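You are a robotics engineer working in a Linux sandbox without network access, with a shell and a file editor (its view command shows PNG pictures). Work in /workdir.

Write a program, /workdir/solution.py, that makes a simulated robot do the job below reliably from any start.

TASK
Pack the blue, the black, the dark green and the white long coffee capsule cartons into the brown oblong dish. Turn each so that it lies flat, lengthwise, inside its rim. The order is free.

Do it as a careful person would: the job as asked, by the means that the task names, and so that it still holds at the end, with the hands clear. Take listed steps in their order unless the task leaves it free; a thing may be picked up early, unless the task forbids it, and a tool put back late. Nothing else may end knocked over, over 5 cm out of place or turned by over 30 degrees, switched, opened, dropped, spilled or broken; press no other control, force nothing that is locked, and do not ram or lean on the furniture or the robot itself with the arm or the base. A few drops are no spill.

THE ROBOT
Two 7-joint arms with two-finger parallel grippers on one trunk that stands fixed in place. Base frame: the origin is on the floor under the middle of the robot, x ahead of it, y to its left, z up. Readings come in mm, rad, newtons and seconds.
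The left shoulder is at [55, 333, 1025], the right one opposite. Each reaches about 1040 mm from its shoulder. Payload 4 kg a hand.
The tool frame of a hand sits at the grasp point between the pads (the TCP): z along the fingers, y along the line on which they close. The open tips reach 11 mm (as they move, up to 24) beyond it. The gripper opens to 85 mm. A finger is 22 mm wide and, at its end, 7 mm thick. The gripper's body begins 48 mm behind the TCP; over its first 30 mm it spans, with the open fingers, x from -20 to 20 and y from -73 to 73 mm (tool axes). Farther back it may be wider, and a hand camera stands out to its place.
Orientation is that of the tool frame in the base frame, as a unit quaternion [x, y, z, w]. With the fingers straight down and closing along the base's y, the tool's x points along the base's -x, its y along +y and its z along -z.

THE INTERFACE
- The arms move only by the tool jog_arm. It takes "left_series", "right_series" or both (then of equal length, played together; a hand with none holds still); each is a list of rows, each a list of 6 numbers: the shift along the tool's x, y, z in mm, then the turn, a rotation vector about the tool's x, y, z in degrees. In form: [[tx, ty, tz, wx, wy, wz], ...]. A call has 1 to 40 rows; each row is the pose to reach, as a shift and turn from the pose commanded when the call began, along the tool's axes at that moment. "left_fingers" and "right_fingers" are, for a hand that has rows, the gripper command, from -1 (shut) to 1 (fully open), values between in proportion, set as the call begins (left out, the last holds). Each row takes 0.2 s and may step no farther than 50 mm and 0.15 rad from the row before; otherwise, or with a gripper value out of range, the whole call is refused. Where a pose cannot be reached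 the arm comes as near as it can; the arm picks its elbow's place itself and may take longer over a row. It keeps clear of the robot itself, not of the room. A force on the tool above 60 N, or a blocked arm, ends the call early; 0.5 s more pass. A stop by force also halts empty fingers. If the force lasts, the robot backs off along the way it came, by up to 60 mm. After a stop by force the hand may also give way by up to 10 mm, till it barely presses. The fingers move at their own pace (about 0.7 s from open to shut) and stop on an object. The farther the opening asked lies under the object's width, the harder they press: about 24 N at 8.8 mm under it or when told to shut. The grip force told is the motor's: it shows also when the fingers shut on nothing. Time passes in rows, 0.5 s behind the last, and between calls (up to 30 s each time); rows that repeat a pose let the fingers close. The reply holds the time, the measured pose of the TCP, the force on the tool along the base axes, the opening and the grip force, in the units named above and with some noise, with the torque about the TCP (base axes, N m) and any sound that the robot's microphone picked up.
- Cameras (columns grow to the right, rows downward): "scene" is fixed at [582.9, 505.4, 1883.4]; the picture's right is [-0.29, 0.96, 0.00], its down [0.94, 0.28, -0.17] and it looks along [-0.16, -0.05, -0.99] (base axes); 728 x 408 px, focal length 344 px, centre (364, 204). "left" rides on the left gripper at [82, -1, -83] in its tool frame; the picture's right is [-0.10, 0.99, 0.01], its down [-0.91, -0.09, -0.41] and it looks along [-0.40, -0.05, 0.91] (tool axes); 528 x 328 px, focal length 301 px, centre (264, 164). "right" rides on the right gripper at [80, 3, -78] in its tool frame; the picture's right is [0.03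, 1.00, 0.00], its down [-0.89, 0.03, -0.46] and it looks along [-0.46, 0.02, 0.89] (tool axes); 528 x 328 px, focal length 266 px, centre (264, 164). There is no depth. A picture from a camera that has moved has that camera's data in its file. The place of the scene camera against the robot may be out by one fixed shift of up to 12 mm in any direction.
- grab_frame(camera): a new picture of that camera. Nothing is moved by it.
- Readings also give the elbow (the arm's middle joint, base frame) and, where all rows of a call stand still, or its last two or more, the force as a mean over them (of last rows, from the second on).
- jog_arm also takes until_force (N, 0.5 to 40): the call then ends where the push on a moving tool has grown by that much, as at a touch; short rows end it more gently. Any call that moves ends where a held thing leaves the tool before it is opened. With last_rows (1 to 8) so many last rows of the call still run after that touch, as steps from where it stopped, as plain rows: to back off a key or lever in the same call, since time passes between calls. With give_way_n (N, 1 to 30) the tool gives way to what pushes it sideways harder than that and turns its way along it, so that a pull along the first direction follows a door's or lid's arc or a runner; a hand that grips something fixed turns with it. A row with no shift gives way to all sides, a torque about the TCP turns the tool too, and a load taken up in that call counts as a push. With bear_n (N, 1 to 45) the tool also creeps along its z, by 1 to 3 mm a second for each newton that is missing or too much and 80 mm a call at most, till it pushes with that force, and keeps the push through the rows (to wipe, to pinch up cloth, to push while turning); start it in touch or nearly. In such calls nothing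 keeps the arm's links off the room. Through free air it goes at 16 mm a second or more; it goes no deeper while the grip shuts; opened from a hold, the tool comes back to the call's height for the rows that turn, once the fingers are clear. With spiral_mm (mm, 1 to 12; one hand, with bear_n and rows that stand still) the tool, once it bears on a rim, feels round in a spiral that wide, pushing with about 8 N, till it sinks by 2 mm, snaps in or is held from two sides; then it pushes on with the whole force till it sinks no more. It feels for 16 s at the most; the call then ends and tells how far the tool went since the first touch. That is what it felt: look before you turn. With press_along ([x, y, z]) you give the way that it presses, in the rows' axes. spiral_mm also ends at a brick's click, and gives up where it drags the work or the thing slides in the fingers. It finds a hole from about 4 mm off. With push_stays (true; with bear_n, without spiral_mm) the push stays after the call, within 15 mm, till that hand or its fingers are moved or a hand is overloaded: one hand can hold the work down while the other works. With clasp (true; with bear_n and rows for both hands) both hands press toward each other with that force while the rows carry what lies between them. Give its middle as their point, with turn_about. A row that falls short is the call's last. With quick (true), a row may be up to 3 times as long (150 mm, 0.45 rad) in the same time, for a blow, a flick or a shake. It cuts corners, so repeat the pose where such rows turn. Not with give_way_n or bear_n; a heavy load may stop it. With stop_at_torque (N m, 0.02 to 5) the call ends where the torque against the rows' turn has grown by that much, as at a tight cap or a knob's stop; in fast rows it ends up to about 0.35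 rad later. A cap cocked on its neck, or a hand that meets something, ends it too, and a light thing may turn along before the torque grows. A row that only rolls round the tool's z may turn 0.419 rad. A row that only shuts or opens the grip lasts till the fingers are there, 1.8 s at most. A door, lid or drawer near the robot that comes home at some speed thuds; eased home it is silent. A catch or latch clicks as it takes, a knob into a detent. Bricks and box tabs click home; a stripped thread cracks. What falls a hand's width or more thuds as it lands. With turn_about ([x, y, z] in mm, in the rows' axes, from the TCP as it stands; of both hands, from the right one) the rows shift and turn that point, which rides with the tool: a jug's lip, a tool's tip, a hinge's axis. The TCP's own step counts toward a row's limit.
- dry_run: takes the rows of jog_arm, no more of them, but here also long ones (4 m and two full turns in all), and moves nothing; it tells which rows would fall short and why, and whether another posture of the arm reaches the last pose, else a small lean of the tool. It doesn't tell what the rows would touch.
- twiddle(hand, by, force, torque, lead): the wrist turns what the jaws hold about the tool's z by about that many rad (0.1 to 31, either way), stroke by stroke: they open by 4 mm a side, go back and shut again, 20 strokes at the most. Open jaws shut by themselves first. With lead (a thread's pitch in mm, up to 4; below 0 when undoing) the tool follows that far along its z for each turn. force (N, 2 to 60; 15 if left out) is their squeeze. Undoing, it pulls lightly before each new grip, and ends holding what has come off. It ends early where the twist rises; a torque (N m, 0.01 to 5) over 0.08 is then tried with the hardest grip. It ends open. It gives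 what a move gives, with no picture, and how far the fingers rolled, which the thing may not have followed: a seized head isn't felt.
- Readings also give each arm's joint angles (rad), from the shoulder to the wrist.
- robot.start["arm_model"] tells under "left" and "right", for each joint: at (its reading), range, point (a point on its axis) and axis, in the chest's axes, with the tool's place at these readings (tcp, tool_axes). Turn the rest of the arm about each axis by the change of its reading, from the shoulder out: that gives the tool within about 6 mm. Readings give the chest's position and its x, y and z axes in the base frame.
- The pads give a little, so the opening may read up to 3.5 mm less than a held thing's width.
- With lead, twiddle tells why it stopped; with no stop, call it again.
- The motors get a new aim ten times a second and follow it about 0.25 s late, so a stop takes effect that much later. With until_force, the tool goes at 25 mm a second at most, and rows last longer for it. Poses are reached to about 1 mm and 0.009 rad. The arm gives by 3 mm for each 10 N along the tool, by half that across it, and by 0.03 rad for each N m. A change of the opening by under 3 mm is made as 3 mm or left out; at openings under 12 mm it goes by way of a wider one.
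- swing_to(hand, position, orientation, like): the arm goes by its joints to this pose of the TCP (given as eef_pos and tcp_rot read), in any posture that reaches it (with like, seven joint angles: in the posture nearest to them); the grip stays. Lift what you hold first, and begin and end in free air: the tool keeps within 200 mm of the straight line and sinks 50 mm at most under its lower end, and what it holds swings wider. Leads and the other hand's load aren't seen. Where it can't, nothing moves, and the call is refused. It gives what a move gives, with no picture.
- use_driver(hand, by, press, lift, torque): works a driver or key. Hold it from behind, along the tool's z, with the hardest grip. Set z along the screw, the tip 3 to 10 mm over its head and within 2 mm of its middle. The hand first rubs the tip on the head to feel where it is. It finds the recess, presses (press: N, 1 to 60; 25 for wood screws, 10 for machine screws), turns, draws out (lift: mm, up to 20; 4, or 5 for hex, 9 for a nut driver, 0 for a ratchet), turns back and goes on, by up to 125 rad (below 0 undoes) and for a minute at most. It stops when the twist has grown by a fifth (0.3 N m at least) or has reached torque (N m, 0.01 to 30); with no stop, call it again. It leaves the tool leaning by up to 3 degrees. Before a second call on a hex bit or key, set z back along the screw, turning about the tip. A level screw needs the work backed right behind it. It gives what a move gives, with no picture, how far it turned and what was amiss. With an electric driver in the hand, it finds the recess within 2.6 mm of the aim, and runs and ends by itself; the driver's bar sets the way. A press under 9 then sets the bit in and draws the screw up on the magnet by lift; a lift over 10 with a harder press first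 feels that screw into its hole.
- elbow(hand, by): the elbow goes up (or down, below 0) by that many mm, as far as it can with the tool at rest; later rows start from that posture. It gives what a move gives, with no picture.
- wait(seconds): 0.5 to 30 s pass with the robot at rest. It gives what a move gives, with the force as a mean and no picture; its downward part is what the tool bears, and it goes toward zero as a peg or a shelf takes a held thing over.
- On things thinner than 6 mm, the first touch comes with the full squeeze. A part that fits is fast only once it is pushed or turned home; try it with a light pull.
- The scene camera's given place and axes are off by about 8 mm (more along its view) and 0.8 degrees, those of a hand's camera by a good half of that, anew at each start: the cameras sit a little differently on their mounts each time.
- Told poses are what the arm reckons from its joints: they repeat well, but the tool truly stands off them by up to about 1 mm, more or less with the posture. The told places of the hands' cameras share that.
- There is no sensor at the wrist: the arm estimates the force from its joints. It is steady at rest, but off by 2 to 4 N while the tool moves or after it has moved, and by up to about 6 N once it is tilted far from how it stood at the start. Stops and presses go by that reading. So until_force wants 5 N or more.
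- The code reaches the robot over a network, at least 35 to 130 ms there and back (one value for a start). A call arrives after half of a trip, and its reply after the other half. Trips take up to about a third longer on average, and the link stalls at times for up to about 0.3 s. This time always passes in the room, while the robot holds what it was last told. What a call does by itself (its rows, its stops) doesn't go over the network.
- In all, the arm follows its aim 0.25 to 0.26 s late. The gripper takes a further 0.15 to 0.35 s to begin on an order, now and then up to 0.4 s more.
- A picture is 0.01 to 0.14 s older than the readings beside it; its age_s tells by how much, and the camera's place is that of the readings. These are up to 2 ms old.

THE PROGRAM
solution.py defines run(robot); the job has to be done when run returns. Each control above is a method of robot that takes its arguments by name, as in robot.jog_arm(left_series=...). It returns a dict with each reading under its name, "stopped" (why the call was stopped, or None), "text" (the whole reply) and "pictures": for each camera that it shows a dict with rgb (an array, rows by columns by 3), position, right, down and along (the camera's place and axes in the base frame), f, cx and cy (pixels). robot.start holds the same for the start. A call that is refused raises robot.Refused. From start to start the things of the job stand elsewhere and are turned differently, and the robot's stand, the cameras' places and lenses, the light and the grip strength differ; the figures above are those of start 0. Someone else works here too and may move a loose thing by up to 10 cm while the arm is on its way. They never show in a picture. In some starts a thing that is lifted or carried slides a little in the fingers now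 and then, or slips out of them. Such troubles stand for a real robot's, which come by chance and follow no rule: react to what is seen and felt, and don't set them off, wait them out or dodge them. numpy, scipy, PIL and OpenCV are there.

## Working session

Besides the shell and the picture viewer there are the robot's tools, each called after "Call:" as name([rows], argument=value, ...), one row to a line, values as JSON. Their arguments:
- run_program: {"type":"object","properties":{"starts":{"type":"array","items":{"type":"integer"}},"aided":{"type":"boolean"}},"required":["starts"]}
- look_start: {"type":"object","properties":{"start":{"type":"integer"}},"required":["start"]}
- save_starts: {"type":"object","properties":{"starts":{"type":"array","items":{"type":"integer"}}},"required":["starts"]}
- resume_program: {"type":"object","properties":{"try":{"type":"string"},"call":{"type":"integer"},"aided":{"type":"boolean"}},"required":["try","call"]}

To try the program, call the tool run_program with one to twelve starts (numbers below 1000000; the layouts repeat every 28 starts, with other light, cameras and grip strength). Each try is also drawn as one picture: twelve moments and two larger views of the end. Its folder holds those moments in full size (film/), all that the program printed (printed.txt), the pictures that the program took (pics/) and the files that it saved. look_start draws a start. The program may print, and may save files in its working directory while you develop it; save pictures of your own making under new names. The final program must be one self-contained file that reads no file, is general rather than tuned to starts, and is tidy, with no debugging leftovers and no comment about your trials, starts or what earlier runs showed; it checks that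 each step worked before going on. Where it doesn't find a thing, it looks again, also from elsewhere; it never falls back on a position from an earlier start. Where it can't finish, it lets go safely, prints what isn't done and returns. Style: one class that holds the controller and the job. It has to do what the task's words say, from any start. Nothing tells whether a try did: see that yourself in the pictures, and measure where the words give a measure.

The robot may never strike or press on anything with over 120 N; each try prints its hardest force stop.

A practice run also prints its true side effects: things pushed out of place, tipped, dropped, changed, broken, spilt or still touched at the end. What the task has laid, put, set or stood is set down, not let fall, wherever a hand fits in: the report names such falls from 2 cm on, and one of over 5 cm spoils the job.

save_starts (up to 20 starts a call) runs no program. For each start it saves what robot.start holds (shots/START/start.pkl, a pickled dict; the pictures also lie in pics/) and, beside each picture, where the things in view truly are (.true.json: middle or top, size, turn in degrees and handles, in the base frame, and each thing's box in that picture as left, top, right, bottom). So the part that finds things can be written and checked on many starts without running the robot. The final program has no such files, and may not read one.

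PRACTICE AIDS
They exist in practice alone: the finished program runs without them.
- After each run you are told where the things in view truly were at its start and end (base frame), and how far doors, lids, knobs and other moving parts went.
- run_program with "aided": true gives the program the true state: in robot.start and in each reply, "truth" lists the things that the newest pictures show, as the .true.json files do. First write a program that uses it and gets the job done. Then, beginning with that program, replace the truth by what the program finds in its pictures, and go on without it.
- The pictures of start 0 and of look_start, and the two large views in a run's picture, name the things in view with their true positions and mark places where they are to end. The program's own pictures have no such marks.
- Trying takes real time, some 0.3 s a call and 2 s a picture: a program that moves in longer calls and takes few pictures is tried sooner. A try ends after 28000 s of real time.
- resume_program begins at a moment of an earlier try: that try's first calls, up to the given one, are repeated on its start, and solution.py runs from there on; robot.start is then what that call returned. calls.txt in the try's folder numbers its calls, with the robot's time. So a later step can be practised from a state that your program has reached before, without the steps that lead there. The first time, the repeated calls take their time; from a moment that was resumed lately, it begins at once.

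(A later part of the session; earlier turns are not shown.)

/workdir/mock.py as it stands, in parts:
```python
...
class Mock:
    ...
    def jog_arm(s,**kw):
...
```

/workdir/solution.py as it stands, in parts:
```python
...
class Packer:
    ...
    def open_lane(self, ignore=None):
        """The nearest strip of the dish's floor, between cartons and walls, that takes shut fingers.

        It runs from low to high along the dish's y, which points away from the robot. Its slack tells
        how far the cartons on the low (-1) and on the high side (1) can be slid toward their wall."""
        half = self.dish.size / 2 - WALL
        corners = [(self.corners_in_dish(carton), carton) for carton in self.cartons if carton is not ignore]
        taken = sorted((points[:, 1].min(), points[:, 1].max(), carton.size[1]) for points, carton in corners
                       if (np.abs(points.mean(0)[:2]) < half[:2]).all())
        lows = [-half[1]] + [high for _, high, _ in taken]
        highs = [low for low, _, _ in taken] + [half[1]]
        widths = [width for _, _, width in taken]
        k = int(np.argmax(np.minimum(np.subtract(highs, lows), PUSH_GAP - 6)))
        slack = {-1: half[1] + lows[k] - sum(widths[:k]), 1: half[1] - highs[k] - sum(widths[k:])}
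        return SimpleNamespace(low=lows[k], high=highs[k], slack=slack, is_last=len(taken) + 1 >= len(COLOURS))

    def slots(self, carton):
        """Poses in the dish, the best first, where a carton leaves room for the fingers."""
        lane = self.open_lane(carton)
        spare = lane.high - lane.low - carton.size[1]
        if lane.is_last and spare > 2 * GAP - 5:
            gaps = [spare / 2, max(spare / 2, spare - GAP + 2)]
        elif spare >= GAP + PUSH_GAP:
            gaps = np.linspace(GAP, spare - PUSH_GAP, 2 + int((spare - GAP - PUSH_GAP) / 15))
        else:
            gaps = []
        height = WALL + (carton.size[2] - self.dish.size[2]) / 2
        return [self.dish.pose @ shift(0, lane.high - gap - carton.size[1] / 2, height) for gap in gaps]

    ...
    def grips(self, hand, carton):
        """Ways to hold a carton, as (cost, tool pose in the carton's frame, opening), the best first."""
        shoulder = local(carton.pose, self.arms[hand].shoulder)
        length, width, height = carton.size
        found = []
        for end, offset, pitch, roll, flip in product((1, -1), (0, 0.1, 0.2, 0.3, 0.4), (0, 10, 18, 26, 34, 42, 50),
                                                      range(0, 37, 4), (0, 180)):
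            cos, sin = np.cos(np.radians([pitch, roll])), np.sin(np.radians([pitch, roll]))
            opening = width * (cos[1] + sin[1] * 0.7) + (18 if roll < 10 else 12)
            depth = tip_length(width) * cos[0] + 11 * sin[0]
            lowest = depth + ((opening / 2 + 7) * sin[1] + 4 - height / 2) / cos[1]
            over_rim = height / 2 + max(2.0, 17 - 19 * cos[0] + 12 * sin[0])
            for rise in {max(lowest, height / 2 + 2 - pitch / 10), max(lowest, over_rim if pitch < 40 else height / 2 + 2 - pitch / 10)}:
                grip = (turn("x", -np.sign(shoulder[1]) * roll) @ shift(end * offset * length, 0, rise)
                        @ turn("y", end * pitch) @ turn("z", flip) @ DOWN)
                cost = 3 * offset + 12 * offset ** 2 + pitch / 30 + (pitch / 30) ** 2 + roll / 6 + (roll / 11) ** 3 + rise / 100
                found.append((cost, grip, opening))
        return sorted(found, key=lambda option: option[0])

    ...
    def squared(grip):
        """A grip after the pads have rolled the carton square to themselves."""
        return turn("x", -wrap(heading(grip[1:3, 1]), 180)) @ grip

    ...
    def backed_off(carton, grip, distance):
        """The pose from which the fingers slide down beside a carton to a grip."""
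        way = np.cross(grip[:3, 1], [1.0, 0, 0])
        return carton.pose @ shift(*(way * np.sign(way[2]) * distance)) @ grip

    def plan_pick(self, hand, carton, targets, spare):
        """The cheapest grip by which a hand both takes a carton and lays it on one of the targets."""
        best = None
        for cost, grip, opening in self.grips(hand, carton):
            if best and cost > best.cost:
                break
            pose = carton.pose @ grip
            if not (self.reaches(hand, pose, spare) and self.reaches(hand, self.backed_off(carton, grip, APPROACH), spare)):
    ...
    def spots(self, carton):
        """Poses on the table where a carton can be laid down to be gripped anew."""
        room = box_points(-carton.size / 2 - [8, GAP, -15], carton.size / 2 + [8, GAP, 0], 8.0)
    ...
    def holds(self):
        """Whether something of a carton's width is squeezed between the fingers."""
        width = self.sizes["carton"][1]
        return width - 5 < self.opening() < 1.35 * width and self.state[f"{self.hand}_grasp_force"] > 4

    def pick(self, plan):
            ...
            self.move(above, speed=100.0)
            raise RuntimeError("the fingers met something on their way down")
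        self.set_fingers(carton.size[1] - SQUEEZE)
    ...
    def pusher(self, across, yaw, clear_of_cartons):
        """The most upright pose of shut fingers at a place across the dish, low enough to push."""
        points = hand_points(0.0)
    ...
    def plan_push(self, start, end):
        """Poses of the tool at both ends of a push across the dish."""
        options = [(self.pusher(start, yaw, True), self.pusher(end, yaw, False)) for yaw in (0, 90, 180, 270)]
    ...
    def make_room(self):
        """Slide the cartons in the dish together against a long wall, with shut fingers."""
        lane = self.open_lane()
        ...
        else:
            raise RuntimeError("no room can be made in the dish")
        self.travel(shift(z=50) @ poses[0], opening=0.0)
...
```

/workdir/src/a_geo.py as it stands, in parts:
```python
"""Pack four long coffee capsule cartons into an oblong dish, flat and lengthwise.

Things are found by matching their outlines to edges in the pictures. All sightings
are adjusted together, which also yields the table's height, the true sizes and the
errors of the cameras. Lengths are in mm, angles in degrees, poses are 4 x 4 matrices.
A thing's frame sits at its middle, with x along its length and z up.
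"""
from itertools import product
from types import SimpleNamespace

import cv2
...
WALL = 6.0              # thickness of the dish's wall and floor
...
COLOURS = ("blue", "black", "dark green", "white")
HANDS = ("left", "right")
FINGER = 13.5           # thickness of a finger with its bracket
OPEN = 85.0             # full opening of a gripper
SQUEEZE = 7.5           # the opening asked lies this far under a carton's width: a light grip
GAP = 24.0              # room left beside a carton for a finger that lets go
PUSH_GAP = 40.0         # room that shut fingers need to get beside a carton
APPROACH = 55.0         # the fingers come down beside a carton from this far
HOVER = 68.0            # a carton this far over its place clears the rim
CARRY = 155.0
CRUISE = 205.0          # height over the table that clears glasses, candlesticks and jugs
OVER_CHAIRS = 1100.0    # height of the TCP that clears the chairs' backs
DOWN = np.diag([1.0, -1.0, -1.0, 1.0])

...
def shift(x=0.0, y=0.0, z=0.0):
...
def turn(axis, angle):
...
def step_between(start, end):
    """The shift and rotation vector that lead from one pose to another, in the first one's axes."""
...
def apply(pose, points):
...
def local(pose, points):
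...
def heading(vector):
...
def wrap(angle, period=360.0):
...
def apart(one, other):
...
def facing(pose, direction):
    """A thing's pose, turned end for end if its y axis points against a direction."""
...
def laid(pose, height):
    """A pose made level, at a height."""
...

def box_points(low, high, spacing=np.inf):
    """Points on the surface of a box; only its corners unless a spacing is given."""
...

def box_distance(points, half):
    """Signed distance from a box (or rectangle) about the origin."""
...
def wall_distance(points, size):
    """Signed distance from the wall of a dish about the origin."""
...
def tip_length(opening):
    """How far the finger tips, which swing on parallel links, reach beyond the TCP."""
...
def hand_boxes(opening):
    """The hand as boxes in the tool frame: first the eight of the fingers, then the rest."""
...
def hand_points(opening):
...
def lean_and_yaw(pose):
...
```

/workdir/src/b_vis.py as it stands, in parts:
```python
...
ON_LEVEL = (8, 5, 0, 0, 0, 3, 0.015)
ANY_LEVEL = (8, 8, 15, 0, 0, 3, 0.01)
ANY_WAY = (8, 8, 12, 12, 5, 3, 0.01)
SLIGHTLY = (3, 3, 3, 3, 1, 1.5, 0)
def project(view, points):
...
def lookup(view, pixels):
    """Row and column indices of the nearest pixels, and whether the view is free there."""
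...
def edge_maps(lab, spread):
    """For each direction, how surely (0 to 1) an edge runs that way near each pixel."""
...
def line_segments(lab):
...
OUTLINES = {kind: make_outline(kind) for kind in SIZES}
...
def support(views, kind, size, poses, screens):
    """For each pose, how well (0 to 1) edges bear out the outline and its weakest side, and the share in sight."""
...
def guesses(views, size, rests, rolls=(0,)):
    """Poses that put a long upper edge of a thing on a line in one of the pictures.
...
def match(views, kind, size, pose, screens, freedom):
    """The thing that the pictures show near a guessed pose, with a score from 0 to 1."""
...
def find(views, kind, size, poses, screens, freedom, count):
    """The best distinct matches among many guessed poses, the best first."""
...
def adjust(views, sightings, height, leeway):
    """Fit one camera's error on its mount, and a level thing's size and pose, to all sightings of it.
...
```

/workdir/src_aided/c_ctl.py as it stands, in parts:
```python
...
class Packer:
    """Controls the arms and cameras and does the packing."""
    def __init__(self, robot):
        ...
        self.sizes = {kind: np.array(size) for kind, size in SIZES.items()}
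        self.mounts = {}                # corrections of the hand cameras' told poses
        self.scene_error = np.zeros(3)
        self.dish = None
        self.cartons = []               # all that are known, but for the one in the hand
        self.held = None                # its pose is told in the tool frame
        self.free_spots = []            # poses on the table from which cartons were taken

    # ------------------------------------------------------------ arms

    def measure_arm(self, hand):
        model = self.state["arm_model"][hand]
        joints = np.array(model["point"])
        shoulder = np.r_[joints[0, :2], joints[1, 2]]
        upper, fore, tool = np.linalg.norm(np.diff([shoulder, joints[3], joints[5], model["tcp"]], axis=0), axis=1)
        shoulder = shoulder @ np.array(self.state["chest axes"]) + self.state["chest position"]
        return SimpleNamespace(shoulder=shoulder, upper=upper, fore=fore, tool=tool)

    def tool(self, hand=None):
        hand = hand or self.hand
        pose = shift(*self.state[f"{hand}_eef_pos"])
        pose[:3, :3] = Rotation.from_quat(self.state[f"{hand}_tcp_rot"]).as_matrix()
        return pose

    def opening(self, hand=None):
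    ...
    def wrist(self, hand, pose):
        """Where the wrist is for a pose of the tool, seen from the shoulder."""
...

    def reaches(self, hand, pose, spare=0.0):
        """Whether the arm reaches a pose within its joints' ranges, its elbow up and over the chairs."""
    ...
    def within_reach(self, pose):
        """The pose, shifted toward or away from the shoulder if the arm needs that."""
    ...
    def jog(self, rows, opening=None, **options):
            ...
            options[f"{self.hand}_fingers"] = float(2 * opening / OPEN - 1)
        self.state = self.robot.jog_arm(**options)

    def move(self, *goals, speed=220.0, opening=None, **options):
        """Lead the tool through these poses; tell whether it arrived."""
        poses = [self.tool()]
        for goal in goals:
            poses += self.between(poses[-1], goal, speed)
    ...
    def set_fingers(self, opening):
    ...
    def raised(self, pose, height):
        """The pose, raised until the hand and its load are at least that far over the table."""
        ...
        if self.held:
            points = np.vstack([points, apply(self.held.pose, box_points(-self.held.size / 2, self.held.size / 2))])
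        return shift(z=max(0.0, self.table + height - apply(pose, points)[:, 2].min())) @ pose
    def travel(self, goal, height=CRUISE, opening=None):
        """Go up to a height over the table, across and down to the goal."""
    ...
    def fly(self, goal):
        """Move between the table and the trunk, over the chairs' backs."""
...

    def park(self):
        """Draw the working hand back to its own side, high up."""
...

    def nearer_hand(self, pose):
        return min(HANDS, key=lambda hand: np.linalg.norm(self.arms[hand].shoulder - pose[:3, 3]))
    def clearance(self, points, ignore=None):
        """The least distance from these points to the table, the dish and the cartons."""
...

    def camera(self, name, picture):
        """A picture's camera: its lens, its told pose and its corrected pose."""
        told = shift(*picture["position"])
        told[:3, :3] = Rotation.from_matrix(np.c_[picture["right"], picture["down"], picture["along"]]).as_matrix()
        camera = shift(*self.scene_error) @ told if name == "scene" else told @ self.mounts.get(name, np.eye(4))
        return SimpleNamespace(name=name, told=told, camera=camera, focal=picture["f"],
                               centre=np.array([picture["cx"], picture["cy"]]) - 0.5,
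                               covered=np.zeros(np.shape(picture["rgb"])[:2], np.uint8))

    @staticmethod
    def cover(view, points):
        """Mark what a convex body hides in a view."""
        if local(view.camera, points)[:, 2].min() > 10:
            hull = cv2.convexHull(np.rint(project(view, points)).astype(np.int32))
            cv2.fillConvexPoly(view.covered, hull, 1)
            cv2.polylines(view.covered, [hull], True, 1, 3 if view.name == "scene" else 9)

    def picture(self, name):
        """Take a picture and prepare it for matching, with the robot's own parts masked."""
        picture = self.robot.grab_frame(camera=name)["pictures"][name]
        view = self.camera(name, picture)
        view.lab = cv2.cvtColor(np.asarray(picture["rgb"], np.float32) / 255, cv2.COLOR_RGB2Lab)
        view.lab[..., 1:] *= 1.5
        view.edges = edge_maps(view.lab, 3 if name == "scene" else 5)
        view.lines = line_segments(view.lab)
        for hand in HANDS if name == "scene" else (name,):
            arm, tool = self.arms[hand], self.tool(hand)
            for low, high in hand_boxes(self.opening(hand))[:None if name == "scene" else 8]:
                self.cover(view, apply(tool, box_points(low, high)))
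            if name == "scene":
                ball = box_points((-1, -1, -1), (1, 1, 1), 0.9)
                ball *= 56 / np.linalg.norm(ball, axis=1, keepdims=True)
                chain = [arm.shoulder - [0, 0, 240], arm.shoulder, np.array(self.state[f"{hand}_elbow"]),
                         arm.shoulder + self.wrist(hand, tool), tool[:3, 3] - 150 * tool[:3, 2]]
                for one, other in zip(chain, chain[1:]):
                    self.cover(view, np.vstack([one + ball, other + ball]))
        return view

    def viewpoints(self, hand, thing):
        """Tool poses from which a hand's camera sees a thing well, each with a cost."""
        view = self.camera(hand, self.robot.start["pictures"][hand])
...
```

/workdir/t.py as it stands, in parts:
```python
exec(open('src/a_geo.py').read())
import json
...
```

```bash
cd /workdir && python3 - <<'EOF'
s=open('src/a_geo.py').read()
a=s.index('"""Pack'); b=s.index('from itertools')
s='''"""Pack four long coffee capsule cartons into an oblong dish, flat and lengthwise.

Things are found by matching their outlines to edges in the pictures: roughly by the scene
camera, then exactly by a hand camera from several sides. The cartons are laid in one by one
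and slid together in between, so that the fingers always have room to let go.

Lengths are in mm, angles in degrees, poses are 4 x 4 matrices in the base frame.
A thing's frame sits at its middle, with x along its length and z up.
"""
'''+s[b:]
s=s.replace("from itertools import product","from itertools import cycle, product")
s=s.replace("CARRY = 155.0\n","CARRY = 155.0           # height over the table at which a carton is carried\n")
s=s.replace("DOWN = np.diag","DRAG = 60.0             # how far a carton that can't be gripped well is drawn over the table\nMOST_STEPS = 70\nMOST_SETBACKS = 20\nDOWN = np.diag")
s=s.replace('''def box_points(''','''def near(poses, centre, radius):
    return poses[np.linalg.norm(poses[:, :2, 3] - centre[:2, 3], axis=1) < radius]


def box_points(''',1)
s=s.replace('''def box_distance(''','''def body_points(thing, margin=0.0, spacing=np.inf):
    """Points on the surface of a thing's box, grown by a margin."""
    return apply(thing.pose, box_points(-thing.size / 2 - margin, thing.size / 2 + margin, spacing))


def box_distance(''',1)
s+='''

def read_pose(readings, hand):
    pose = shift(*readings[f"{hand}_eef_pos"])
    pose[:3, :3] = Rotation.from_quat(readings[f"{hand}_tcp_rot"]).as_matrix()
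    return pose


def cheapest(plans):
    return min(filter(None, plans), key=lambda plan: plan.cost, default=None)
'''
open('src/a_geo.py','w').write(s)

s=open('src/c_ctl.py').read()
s='\n'+s
s=s.replace('''        self.mounts = {}                # corrections of the hand cameras' told poses
        self.scene_error = np.zeros(3)
        self.dish = None
''','''        self.mounts = {}                # corrections of the cameras' told poses
        self.overview = None            # the picture that first showed the dish, until it is searched for cartons
        self.dish = None
''')
s=s.replace('''were taken

''','''were taken
        self.doubts = []                # poses that a close picture did not bear out
        self.lookouts = cycle((hand, bearing) for bearing in (45, 0, 75) for hand in HANDS)
        self.setbacks = 0
        self.chance = np.random.default_rng(0)

    def variation(self):
        """A little extra cost that makes an attempt after a setback differ from the one before."""
        return self.chance.uniform(0, 0.3 * min(self.setbacks, 5))

''',1)
s=s.replace('''        hand = hand or self.hand
        pose = shift(*self.state[f"{hand}_eef_pos"])
        pose[:3, :3] = Rotation.from_quat(self.state[f"{hand}_tcp_rot"]).as_matrix()
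        return pose
''','''        return read_pose(self.state, hand or self.hand)
''')
s=s.replace('''        self.state = self.robot.jog_arm(**options)
''','''        self.state = self.robot.jog_arm(**options)
        if self.held and not self.holds():
            carton = self.unload()
            carton.exact = False
            raise RuntimeError(f"the {carton.colour} carton slipped from the fingers")
''')
s=s.replace("apply(self.held.pose, box_points(-self.held.size / 2, self.held.size / 2))","body_points(self.held)")
a=s.index('    def park('); b=s.index('    def nearer_hand')
s=s[:a]+'''    def park(self, hand):
        """Draw a hand back to its own side, high up."""
        self.hand = hand
        shoulder = self.arms[hand].shoulder
        twist = np.clip(self.twist(hand, self.tool()), -140, 140)
        self.fly(shift(*shoulder[:2], OVER_CHAIRS + 30) @ turn("z", 25 * np.sign(shoulder[1])) @ shift(340)
                 @ turn("z", twist) @ DOWN)
        self.hand = None

    def use(self, hand, goal):
        """Bring a hand in toward a pose over the table, after the other has left."""
        if self.hand != hand:
            self.park(HANDS[1 - HANDS.index(hand)])
            self.hand = hand
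            self.fly(goal)

'''+s[b:]
s=s.replace('''    def reaches(''','''    def twist(self, hand, pose):
        """How far the tool is turned against the arm."""
        return wrap(lean_and_yaw(pose)[1] - heading(self.wrist(hand, pose)))

    def twist_between(self, hand, one, other):
        return abs(self.twist(hand, one) - self.twist(hand, other))

    def reaches(''',1)
a=s.index('    def camera(')
s=s[:a]+'''    def camera(self, name, picture):
        """A picture's camera: its lens, its told pose and its corrected pose."""
        told = shift(*picture["position"])
        told[:3, :3] = Rotation.from_matrix(np.c_[picture["right"], picture["down"], picture["along"]]).as_matrix()
        return SimpleNamespace(name=name, told=told, camera=told @ self.mounts.get(name, np.eye(4)),
                               focal=picture["f"], centre=np.array([picture["cx"], picture["cy"]]) - 0.5,
                               covered=np.zeros(np.shape(picture["rgb"])[:2], np.uint8))

    def picture(self, name):
        """Take a picture and prepare it for matching, with the robot and its load masked."""
        picture = self.robot.grab_frame(camera=name)["pictures"][name]
        view = self.camera(name, picture)
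        view.lab = cv2.cvtColor(np.asarray(picture["rgb"], np.float32) / 255, cv2.COLOR_RGB2Lab)
        view.lab[..., 1:] *= 1.5
        view.edges = edge_maps(view.lab, 3 if name == "scene" else 5)
        view.lines = line_segments(view.lab)
        for hand in HANDS if name == "scene" else (name,):
            arm, tool = self.arms[hand], self.tool(hand)
            for low, high in hand_boxes(self.opening(hand))[:None if name == "scene" else 8]:
                cover(view, apply(tool, box_points(low, high)))
            if name == "scene":
                ball = box_points((-1, -1, -1), (1, 1, 1), 0.9)
                ball *= 56 / np.linalg.norm(ball, axis=1, keepdims=True)
                chain = [arm.shoulder - [0, 0, 240], arm.shoulder, np.array(self.state[f"{hand}_elbow"]),
                         arm.shoulder + self.wrist(hand, tool), tool[:3, 3] - 150 * tool[:3, 2]]
                for one, other in zip(chain, chain[1:]):
                    cover(view, np.vstack([one + ball, other + ball]))
        if self.held:
            cover(view, apply(self.tool(), body_points(self.held, 4.0, 20.0)))
        return view

    def viewpoints(self, hand, thing):
        """Tool poses from which a hand's camera sees a thing well, each with a cost."""
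        view = self.camera(hand, self.robot.start["pictures"][hand])
        view.camera = np.linalg.inv(read_pose(self.robot.start, hand)) @ view.camera
        for low, high in hand_boxes(OPEN)[:8]:
            cover(view, box_points(low, high))
        ray = view.camera[:3, 2] - 0.1 * view.camera[:3, 1]
        ray /= np.linalg.norm(ray)
        outline = OUTLINES[thing.kind]
        border = apply(thing.pose, outline.unit[outline.upper] * (thing.size / 2 + [20, 15, 0]))
        bearing = heading(thing.pose[:3, 3] - self.arms[hand].shoulder)
        found = []
        for out, aside, twist, distance in product((0, 13, 26, 39, 52), (0, -18, 18),
                                                   range(-150, 151, 30), (290, 350, 410, 480)):
            pose = turn("z", bearing) @ turn("y", -out) @ turn("x", aside) @ turn("z", twist) @ DOWN
            pose[:3, 3] = thing.pose[:3, 3] - pose[:3, :3] @ (view.camera[:3, 3] + distance * ray)
            if (pose[2, 3] < self.table + CRUISE + 25 or not self.reaches(hand, pose, 10)
                    or np.linalg.norm(self.wrist(hand, pose)[:2]) < 250
                    or np.linalg.norm((pose - thing.pose)[:2, 3]) > 200):
                continue
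            hidden = 1 - lookup(view, project(view, local(pose, border)))[2].mean()
            slant = np.degrees(np.arccos(np.clip(-pose[2, :3] @ ray, -1, 1)))
            cost = 12 * hidden + distance / 120 + (slant / 28) ** 2 + (out + abs(aside)) / 80
            found.append(SimpleNamespace(cost=cost + self.variation(), pose=pose, ray=pose[:3, :3] @ ray))
        return found

    def spread_views(self, hand, thing, next_pose):
        """Two viewpoints on a thing from different sides; to calibrate, four that turn the camera as well."""
        options = self.viewpoints(hand, thing)
        if not options:
            self.forget(thing)
            raise RuntimeError(f"the {thing.kind} is too far away to be looked at")
        costs = np.array([option.cost for option in options])
        poses = np.array([option.pose for option in options])
        twists = np.array([self.twist_between(hand, pose, next_pose) for pose in poses])
        chosen = [np.argmin(costs + twists / 80)]
        if hand in self.mounts:
            parallax = np.array([np.linalg.norm(option.ray - options[chosen[0]].ray) for option in options])
            chosen.append(np.argmin(costs + twists / 50 - 10 * np.minimum(parallax, 0.4)))
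        while hand not in self.mounts and len(chosen) < 4:
            axes = np.c_[poses[:, :3, 0], 2.5 * poses[:, :3, 2]]
            chosen.append(np.argmin(costs - 4 * np.linalg.norm(axes[:, None] - axes[chosen], axis=2).min(1)))
        route = sorted(poses[chosen], key=lambda pose: self.twist(hand, pose))
        return min(route, route[::-1], key=lambda way: self.twist_between(hand, way[0], self.tool(hand)))

    # ------------------------------------------------------------ keeping track of things

    def knows_dish(self):
        return bool(self.dish and self.dish.score)

    def forget(self, thing):
        thing.score = 0.0
        self.cartons = [carton for carton in self.cartons if carton is not thing]

    def over_dish(self, poses):
        return (np.abs(local(self.dish.pose, poses[..., :3, 3])[..., :2]) < self.dish.size[:2] / 2).all(-1)

    def resting(self, pose):
        """A carton's pose once it lies flat on what is under it, the dish's floor or the table."""
        return laid(pose, self.table + WALL * self.over_dish(pose) + self.sizes["carton"][2] / 2)

    def is_packed(self, carton):
        """Whether a carton lies flat on the dish's floor, lengthwise and inside the rim."""
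        corners, half = local(self.dish.pose, body_points(carton)), self.dish.size / 2
        return bool(carton.exact and (np.abs(corners[:, :2]) < half[:2]).all()
                    and corners[:, 2].max() < WALL - half[2] + carton.size[2] + 5
                    and abs(carton.pose[:3, 0] @ self.dish.pose[:3, 1]) < 0.12)

    def note_dish(self, dish):
        """Take a sighting of the dish as true. What lies in it has gone along; its y points away from the robot."""
        if self.dish:
            moved = facing(dish.pose, self.dish.pose[:3, 1]) @ np.linalg.inv(self.dish.pose)
            for carton in filter(self.is_packed, self.cartons):
                carton.pose = moved @ carton.pose
        dish.pose = facing(dish.pose, dish.pose[:3, 3] - self.arms[self.nearer_hand(dish.pose)].shoulder)
        self.dish = dish

    def note_carton(self, carton, most):
        """Take a sighting of a carton as true, unless enough are known or something else is in its place."""
        if len(self.cartons) < most and self.clearance(body_points(carton, -8.0, 10.0)) > 0:
            self.cartons.append(carton)

    def cartons_on_table(self, views):
        size = self.sizes["carton"]
        poses = guesses(views, size, [(self.table, self.table)])
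        found = find(views, "carton", size, poses[~self.over_dish(poses)], [self.dish], ON_LEVEL, 12)
        return [carton for carton in found if carton.score > 0.68]

    def carton_near(self, views, place, screens):
        """Sightings of a carton near a place, however it lies or leans there."""
        size = self.sizes["carton"]
        rests = self.table + np.array(list(product((3, 17, 31, 44, 57, 72, 90), repeat=2)))
        found = []
        for carton in find(views, "carton", size, near(guesses(views, size, rests, (-20, 0, 20)), place, 200),
                           screens, ANY_WAY, 8):
            flat = self.resting(carton.pose)
            if abs(carton.pose[2, 3] - flat[2, 3]) + abs(carton.pose[2, 0]) * size[0] / 2 < 8:
                carton = match(views, "carton", size, flat, screens, ON_LEVEL)
            found.append(carton)
        return [carton for carton in found if carton.score > 0.7]

    def survey(self, view):
        """Add what is still unknown from a picture that shows much of the table, if only roughly."""
        size = self.sizes["dish"]
        found = find([view], "dish", size, guesses([view], size, [(self.table, self.table)]), [], ON_LEVEL, 3)
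        if found and found[0].score > 0.6:
            if not self.knows_dish():
                self.note_dish(found[0])
                self.overview = view
            elif view.name == "scene" and apart(found[0].pose, self.dish.pose) < 70:
                view.camera = shift(*(self.dish.pose - found[0].pose)[:2, 3]) @ view.camera
                self.mounts["scene"] = np.linalg.inv(view.told) @ view.camera
        if self.knows_dish() and self.dish.exact:
            self.overview = None
            for carton in self.cartons_on_table([view]):
                self.note_carton(carton, len(COLOURS))

    def search(self):
        """Swing an arm elsewhere, which frees what it hid, and look around from high up."""
        hand, bearing = next(self.lookouts)
        shoulder = self.arms[hand].shoulder
        pose = (shift(*shoulder[:2], OVER_CHAIRS + 60) @ turn("z", bearing * np.sign(shoulder[1])) @ shift(480)
                @ turn("y", -45) @ DOWN)
        self.use(hand, pose)
        self.fly(pose)
        for name in ("scene", hand):
            self.survey(self.picture(name))

    def calibrate(self, views, thing):
        """Find how a camera sits on its hand; the first time, also the table's height and the dish's size."""
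        size = self.sizes[thing.kind]
        rests = self.table + np.array([(-10, -10), (0, 0), (10, 10)])
        used, sightings = [], []
        for view in views:
            place, radius = (sightings[0].pose, 28) if sightings else (thing.pose, 160)
            found = find([view], thing.kind, size, near(guesses([view], size, rests), place, radius), [], ANY_LEVEL, 3)
            if found and found[0].score > 0.7:
                used.append(view)
                sightings.append(found[0])
        if len(used) < 3:
            self.forget(thing)
            raise RuntimeError(f"the {thing.kind} is not where it was seen")
        mount, size, pose = adjust(used, sightings, self.table + size[2] / 2, 1.5 if self.mounts else 30.0)
        if min(support([view], thing.kind, size, pose[None], [])[0][0] for view in used) < 0.6:
            raise RuntimeError(f"the pictures of the {thing.kind} disagree")
        if not self.mounts:
            self.table, self.sizes[thing.kind], thing.pose = pose[2, 3] - size[2] / 2, size, pose
        self.mounts[self.hand] = mount
        for view in views:
            view.camera = view.told @ mount

    def follow_dish(self, views):
        size = self.sizes["dish"]
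        poses = np.concatenate([guesses(views, size, [(self.table, self.table)]), [self.dish.pose]])
        found = find(views, "dish", size, poses, list(filter(self.is_packed, self.cartons)), ON_LEVEL[:6] + (0,), 3)
        if not found or found[0].score < 0.6:
            self.forget(self.dish)
            raise RuntimeError("the dish is not where it was seen")
        self.note_dish(found[0])

    def follow_cartons(self, views, subject):
        """Weigh what was known of the cartons against new pictures; return those that they show in full."""
        most = len(COLOURS) - bool(self.held)
        known = self.cartons
        rivals = [(carton.score, carton, most) for carton in self.cartons_on_table(views)]
        for carton in known:
            screens = [self.dish] + [other for other in known if other is not carton and other.exact]
            seen = match(views, "carton", self.sizes["carton"], carton.pose, screens, ON_LEVEL)
            packed = self.is_packed(carton)
            if packed and subject.kind != "dish":
                rivals.append((2.0, carton, most))
            elif carton is not subject and not packed and seen.in_sight < 0.7:
                rivals.append((0.75 if carton.exact else 0.6, carton, most))
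            else:
                if carton.exact and seen.score > (0.5 if packed else 0.68):
                    seen.colour = carton.colour
                    rivals.append((seen.score + 0.05, seen, most))
                if not any(merit > 0.85 and apart(other.pose, carton.pose) < 25 for merit, other, _ in rivals):
                    rivals += [(other.score - 0.05, other, len(known))
                               for other in self.carton_near(views, carton.pose, screens)]
        self.cartons = []
        for _, carton, limit in sorted(rivals, key=lambda rival: -rival[0]):
            self.note_carton(carton, limit)
        return [carton for carton in self.cartons if carton.in_sight > 0.75 and all(carton is not k for k in known)]

    def look(self, hand, thing, next_pose=None):
        """Look at a thing from several sides; return the cartons that were seen in full."""
        views = []
        for pose in self.spread_views(hand, thing, self.tool(hand) if next_pose is None else next_pose):
            self.use(hand, pose)
            self.travel(self.within_reach(self.raised(pose, CRUISE)), opening=None if self.held else OPEN)
            views.append(self.picture(hand))
        if hand not in self.mounts:
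            self.calibrate(views, thing)
        if thing.kind == "dish":
            self.follow_dish(views)
        return self.follow_cartons(views, thing)

    def confirm(self, thing):
        """Whether a thing is still in its place, by a close picture; a second look from outside outweighs that."""
        screens = [other for other in [self.dish] + self.cartons if other is not thing]
        seen = match([self.picture(self.hand)], thing.kind, thing.size, thing.pose, screens, SLIGHTLY)
        step = step_between(thing.pose, seen.pose)
        if (seen.weakest_side > 0.4 and np.hypot(*step[:2]) < 5 and abs(step[5]) < 2.5
                or any(apart(pose, thing.pose) < 4 for pose in self.doubts)):
            return True
        self.doubts.append(thing.pose)
        return False

'''
open('src/c_ctl.py','w').write(s)
EOF
cat > src/d_job.py <<'EOF'
    # ------------------------------------------------------------ planning

    def open_lane(self, ignore=None):
        """The nearest strip of the dish's floor, between cartons and walls, that takes shut fingers.

        It runs from low to high along the dish's y, which points away from the robot. Its slack tells
        how far the cartons on the low (-1) and on the high side (1) can be slid toward their wall."""
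        half = self.dish.size[1] / 2 - WALL
        inside = [carton for carton in self.cartons if carton is not ignore and self.over_dish(carton.pose)]
        inside.sort(key=lambda carton: carton.pose[:3, 3] @ self.dish.pose[:3, 1])
        taken = [local(self.dish.pose, body_points(carton))[:, 1] for carton in inside]
        lows = [-half] + [across.max() for across in taken]
        highs = [across.min() for across in taken] + [half]
        widths = [carton.size[1] for carton in inside]
        k = int(np.argmax(np.minimum(np.subtract(highs, lows), PUSH_GAP - 6)))
        return SimpleNamespace(low=lows[k], high=highs[k], is_last=len(inside) + 1 >= len(COLOURS),
                               beside={-1: inside[:k][::-1], 1: inside[k:]},
                               slack={-1: half + lows[k] - sum(widths[:k]), 1: half - highs[k] - sum(widths[k:])})

    def slots(self, carton):
        """Poses in the dish, the best first, where a carton leaves room for the fingers."""
        lane = self.open_lane(carton)
        spare = lane.high - lane.low - carton.size[1]
        if lane.is_last and spare > 2 * GAP - 5:
            gaps = [spare / 2, max(spare / 2, spare - GAP + 2)]
        elif spare >= GAP + PUSH_GAP:
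            gaps = np.linspace(GAP, spare - PUSH_GAP, 2 + int((spare - GAP - PUSH_GAP) / 15))
        else:
            gaps = []
        return [self.resting(self.dish.pose @ shift(y=lane.high - gap - carton.size[1] / 2)) for gap in gaps]

    def spots(self, carton):
        """Poses on the table where a carton can be laid down to be gripped anew."""
        room = box_points(-carton.size / 2 - [8, GAP, -15], carton.size / 2 + [8, GAP, 0], 8.0)
        return [spot for spot in self.free_spots if self.clearance(apply(spot, room), carton) > 0]

    def plan_place(self, hand, carton, grip, targets, opening, spare=0.0):
        """The cheapest (cost, tool pose) pairs that lay a carton, held by this grip, on one of the targets."""
        points = hand_points(opening + 8)
        options = [(rank / 4 + abs(roll) / 3, target @ turn("z", end) @ turn("x", roll), roll)
                   for (rank, target), end, roll in product(enumerate(targets), (0, 180), range(-16, 17, 4))]
        found = []
        for cost, target, roll in sorted(options, key=lambda option: option[0]):
            if found and cost > found[0][0] + 0.01:
                break
            pose = shift(z=carton.size[1] / 2 * np.sin(np.radians(abs(roll)))) @ target @ grip
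            if (self.reaches(hand, pose, spare) and self.reaches(hand, shift(z=HOVER) @ pose, spare)
                    and self.clearance(apply(pose, points), carton) > spare / 2):
                found.append((cost, pose))
        return found

    def grips(self, hand, carton):
        """Ways to hold a carton, as (cost, tool pose in the carton's frame, opening), the best first.

        To reach farther, the hand takes it nearer to one end, leans along it (pitch) or across it (roll)."""
        shoulder = local(carton.pose, self.arms[hand].shoulder)
        length, width, height = carton.size
        found = []
        for end, offset, pitch, roll, flip in product((1, -1), (0, 0.1, 0.2, 0.3, 0.4), (0, 10, 18, 26, 34, 42, 50),
                                                      range(0, 25, 4), (0, 180)):
            cos, sin = np.cos(np.radians([pitch, roll])), np.sin(np.radians([pitch, roll]))
            opening = width * (cos[1] + sin[1] * 0.7) + (18 if roll < 10 else 12)
            depth = tip_length(width) * cos[0] + 11 * sin[0]
            over_table = depth + ((opening / 2 + 7) * sin[1] + 4 - height / 2) / cos[1]
            deep = height / 2 + 2 - pitch / 10
            over_rim = height / 2 + max(2.0, 17 - 19 * cos[0] + 12 * sin[0]) if pitch < 40 else deep
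            cost = 3 * offset + 12 * offset ** 2 + pitch / 30 + (pitch / 30) ** 2 + roll / 6 + (roll / 11) ** 3
            for rise in {max(over_table, deep), max(over_table, over_rim)}:
                grip = (turn("x", -np.sign(shoulder[1]) * roll) @ shift(end * offset * length, 0, rise)
                        @ turn("y", end * pitch) @ turn("z", flip) @ DOWN)
                found.append((cost + rise / 100 + self.variation(), grip, opening))
        return sorted(found, key=lambda option: option[0])

    @staticmethod
    def squared(grip):
        """A grip after the pads have rolled the carton square to themselves."""
        return turn("x", -wrap(heading(grip[1:3, 1]), 180)) @ grip

    @staticmethod
    def backed_off(carton, grip, distance):
        """The pose from which the fingers slide down beside a carton to a grip."""
        way = np.cross(grip[:3, 1], [1.0, 0, 0])
        return carton.pose @ shift(*(way * np.sign(way[2]) * distance)) @ grip

    def plan_pick(self, hand, carton, targets, spare):
        """The cheapest grip by which a hand both takes a carton and lays it on one of the targets."""
        body = np.vstack([box_points(low, high, 15.0) for low, high in hand_boxes(40.0)[8:]])
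        best = None
        for cost, grip, wide in self.grips(hand, carton) if targets else ():
            if best and cost > best.cost:
                break
            pose, above = carton.pose @ grip, self.backed_off(carton, grip, APPROACH)
            if not (self.reaches(hand, pose, spare) and self.reaches(hand, above, spare)):
                continue
            opening = next((width for width in (wide, wide - 4, wide - 8)
                            if self.clearance(apply(pose, hand_points(width)), carton) > spare / 2), None)
            if opening is None or box_distance(apply(grip, body), carton.size / 2).min() < 8:
                continue
            for extra, place in self.plan_place(hand, carton, self.squared(grip), targets, carton.size[1], spare):
                best = cheapest([best, SimpleNamespace(
                    action=self.carry, cost=cost + extra + self.twist_between(hand, pose, place) / 400,
                    hand=hand, carton=carton, pose=pose, grip=grip, opening=opening, targets=targets)])
        return best

    def presser(self, hand, carton, way):
        """The most upright pose of shut fingers that presses on a carton's lid and can go a way with it."""
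        lid = (carton.pose @ shift(z=carton.size[2] / 2))[:3, 3]
        for lean in range(10, 59, 3):
            pose = (shift(*lid) @ turn("z", heading(lid - self.arms[hand].shoulder)) @ turn("y", -lean) @ DOWN
                    @ shift(11, 0, -tip_length(0)))
            if all(self.reaches(hand, shift(z=-6) @ end, 4) and self.clearance(apply(end, hand_points(0.0)), carton) > 3
                   for end in (pose, way @ pose)):
                return pose
        return None

    def plan_drag(self, hand, carton, spare):
        """The cheapest way to draw a carton to a better place, within the part of the table that things have lain on."""
        ground = np.vstack([[pose[:3, 3] for pose in self.free_spots + [carton.pose]], body_points(self.dish, -70.0),
                            *(other.pose[:3, 3] for other in self.cartons if other.exact)])
        hull = cv2.convexHull(ground[:, :2].astype(np.float32))
        home = self.arms[self.nearer_hand(self.dish.pose)].shoulder
        start, points = carton.pose, body_points(carton, -2.0, 8.0)
        plans = []
        for direction in range(0, 360, 30):
            step = DRAG * turn("z", direction)[:3, 0]
            pose = self.presser(hand, carton, shift(*step))
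            if (pose is None or cv2.pointPolygonTest(hull, tuple((start[:3, 3] + step)[:2].tolist()), True) < -10
                    or min(self.clearance(points + part * step, carton) for part in (0.25, 0.5, 0.75, 1.1)) < 1):
                continue
            carton.pose = shift(*step) @ start
            then = self.plan_pick(hand, carton, self.slots(carton), spare)
            cost = then.cost if then else 20 + np.linalg.norm(carton.pose[:3, 3] - home) / 50
            carton.pose = start
            plans.append(SimpleNamespace(action=self.drag, cost=cost + 5, hand=hand, carton=carton, pose=pose, step=step))
        return cheapest(plans)

    def plan(self, hand, carton, spare):
        """How a hand gets a carton into the dish or, where that is awkward, to a better place on the table."""
        best = self.plan_pick(hand, carton, self.slots(carton), spare)
        if not best or best.cost > 9:
            elsewhere = [spot for spot in self.spots(carton) if apart(spot, carton.pose) > 40]
            aside = self.plan_pick(hand, carton, elsewhere, spare)
            if aside:
                aside.cost += 10
            best = cheapest([best, aside, self.lies_on_table(carton) and self.plan_drag(hand, carton, spare)])
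        if best and hand != self.hand:
            best.cost += 5
        return best

    def lies_on_table(self, carton):
        return carton.pose[2, 3] < self.table + carton.size[2] / 2 + 3

    def pusher(self, across, yaw, clear_of_cartons):
        """The most upright pose of shut fingers at a place across the dish, low enough to push."""
        points = hand_points(0.0)
        for pitch, roll in sorted(product(range(-42, 43, 6), range(-30, 31, 5)), key=lambda lean: np.hypot(*lean)):
            height = WALL - self.dish.size[2] / 2 + 24 + abs(pitch) / 8
            pose = (self.dish.pose @ shift(0, across, height) @ turn("x", roll) @ turn("y", pitch)
                    @ turn("z", yaw) @ DOWN @ shift(z=-12))
            if self.reaches(self.hand, pose) and self.reaches(self.hand, shift(z=50) @ pose):
                placed = apply(pose, points)
                if (self.clearance(placed) if clear_of_cartons
                        else wall_distance(local(self.dish.pose, placed), self.dish.size).min()) > 1.5:
                    return pose
        return None

    def plan_push(self, start, end):
        """Poses of the tool at both ends of a push across the dish."""
        options = [(self.pusher(start, yaw, True), self.pusher(end, yaw, False)) for yaw in (0, 90, 180, 270)]
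        return min((poses for poses in options if poses[0] is not None and poses[1] is not None), default=None,
                   key=lambda poses: self.twist_between(self.hand, poses[0], self.tool()) + 2000 * poses[0][2, 2])

    # ------------------------------------------------------------ handling

    def holds(self):
        """Whether something of a carton's width is squeezed between the fingers."""
        width = self.sizes["carton"][1]
        return width - 5.5 < self.opening() < 1.35 * width and self.state[f"{self.hand}_grasp_force"] > 4

    def unload(self):
        """Note that the held carton now lies under the hand."""
        carton, self.held = self.held, None
        carton.pose = self.resting(self.tool() @ carton.pose)
        self.cartons.append(carton)
        self.dish.exact = False
        return carton

    def pick(self, plan):
        carton = plan.carton
        above = self.backed_off(carton, plan.grip, APPROACH)
        self.travel(above, opening=plan.opening)
        try:
            if not self.confirm(carton):
                raise RuntimeError(f"the {carton.colour} carton has moved")
            if not self.move(plan.pose, until_force=8):
                raise RuntimeError("the fingers met something on their way down")
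            if not self.confirm(carton):
                raise RuntimeError(f"the {carton.colour} carton has moved")
            self.set_fingers(self.sizes["carton"][1] - SQUEEZE)
            if not self.holds():
                self.set_fingers(plan.opening)
                raise RuntimeError(f"the fingers missed the {carton.colour} carton")
            if self.lies_on_table(carton) and plan.cost < 9:
                self.free_spots.insert(0, carton.pose)
            self.forget(carton)
            carton.pose = np.linalg.inv(self.squared(np.linalg.inv(carton.pose) @ self.tool()))
            carton.taken_at = plan.pose
            self.held = carton
        finally:
            self.move(above, speed=100.0)

    def release(self):
        """Open the fingers just enough and draw them up off the carton."""
        self.unload()
        self.set_fingers(self.opening() + 8)
        self.move(shift(z=APPROACH) @ self.tool(), speed=100.0)

    def lay(self, targets):
        """Set the held carton down on one of the targets, feeling for the floor; tell whether that worked."""
        options = self.plan_place(self.hand, self.held, np.linalg.inv(self.held.pose), targets, self.opening())
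        if not options:
            return False
        pose = min(options, key=lambda option: self.twist_between(self.hand, option[1], self.tool()))[1]
        self.travel(shift(z=HOVER) @ pose, height=CARRY)
        if self.over_dish(targets[0]) and not self.confirm(self.dish):
            return False
        self.move(shift(z=-6) @ pose, until_force=6)
        if self.tool()[2, 3] > pose[2, 3] + 17:
            self.move(shift(z=HOVER) @ pose, speed=100.0)
            return False
        self.release()
        return True

    def carry(self, plan):
        self.pick(plan)
        if self.lay(plan.targets):
            return
        self.look(self.hand, self.dish)
        if not self.lay(self.slots(self.held)):
            raise RuntimeError(f"the {self.held.colour} carton could not be laid in")

    def put_back(self):
        """Lay the held carton on a free spot of the table or, failing that, where it was taken."""
        if not self.lay(self.spots(self.held)):
            self.travel(shift(z=HOVER) @ self.held.taken_at, height=CARRY)
            self.move(shift(z=-6) @ self.held.taken_at, until_force=6)
            self.release()

    def drag(self, plan):
        """Draw a carton over the table by a light push on its lid."""
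        self.travel(shift(z=30) @ plan.pose, opening=0.0)
        self.move(shift(z=-6) @ plan.pose, until_force=6)
        on_lid = apart(self.tool(), plan.pose) < 8
        if on_lid:
            self.move(shift(*plan.step[:2], -3) @ self.tool(), speed=40.0)
        self.move(shift(z=40) @ self.tool(), speed=100.0)
        if not on_lid:
            raise RuntimeError("the fingers met something on their way down")
        plan.carton.pose, plan.carton.exact = shift(*plan.step) @ plan.carton.pose, False

    def make_room(self):
        """Slide the cartons in the dish together against a long wall, with shut fingers."""
        lane = self.open_lane()
        side = max(lane.slack, key=lane.slack.get)
        face = lane.high if side > 0 else lane.low
        start = face - side * min(FINGER + 6, (lane.high - lane.low) / 2)
        for stroke in np.arange(lane.slack[side] - 3, 4, -8.0):
            poses = self.plan_push(start, face + side * (stroke - FINGER + 1))
            if poses:
                break
        else:
            raise RuntimeError("no room can be made in the dish")
        self.travel(shift(z=50) @ poses[0], opening=0.0)
        if not self.confirm(self.dish):
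            raise RuntimeError("the dish has moved")
        if not self.move(poses[0], until_force=7):
            self.move(shift(z=50) @ poses[0], speed=100.0)
            raise RuntimeError("the fingers met something on their way down")
        self.move(poses[1], until_force=9)
        front = side * face + stroke - apart(self.tool(), poses[1])
        for carton in lane.beside[side]:
            along, across, _ = local(self.dish.pose, carton.pose[:3, 3])
            if front + carton.size[1] / 2 > side * across:
                carton.pose = self.resting(self.dish.pose @ shift(along, side * (front + carton.size[1] / 2)))
            front += carton.size[1]
        self.dish.exact = False
        back = shift(*(-side * 4 * self.dish.pose[:3, 1])) @ self.tool()
        self.move(back, shift(z=50) @ back, speed=100.0)

    # ------------------------------------------------------------ the job

    def loose(self):
        """The cartons to be packed next: one that lies on or in something goes before all others."""
        cartons = [carton for carton in self.cartons if not self.is_packed(carton)]
        if all(map(self.lies_on_table, cartons)):
            return cartons
        return [max(cartons, key=lambda carton: carton.pose[2, 3])]

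    def fetch(self, cartons):
        """Choose the handiest carton, take a close look at it and move it."""
        plan = cheapest(self.plan(hand, carton, 4) for carton in cartons for hand in HANDS)
        sought = plan.carton if plan else cartons[self.setbacks % len(cartons)]
        hand = plan.hand if plan else self.nearer_hand(sought.pose)
        seen = self.look(hand, sought, plan.pose if plan else None)
        due = [carton for carton in self.loose() if any(carton is other for other in seen)]
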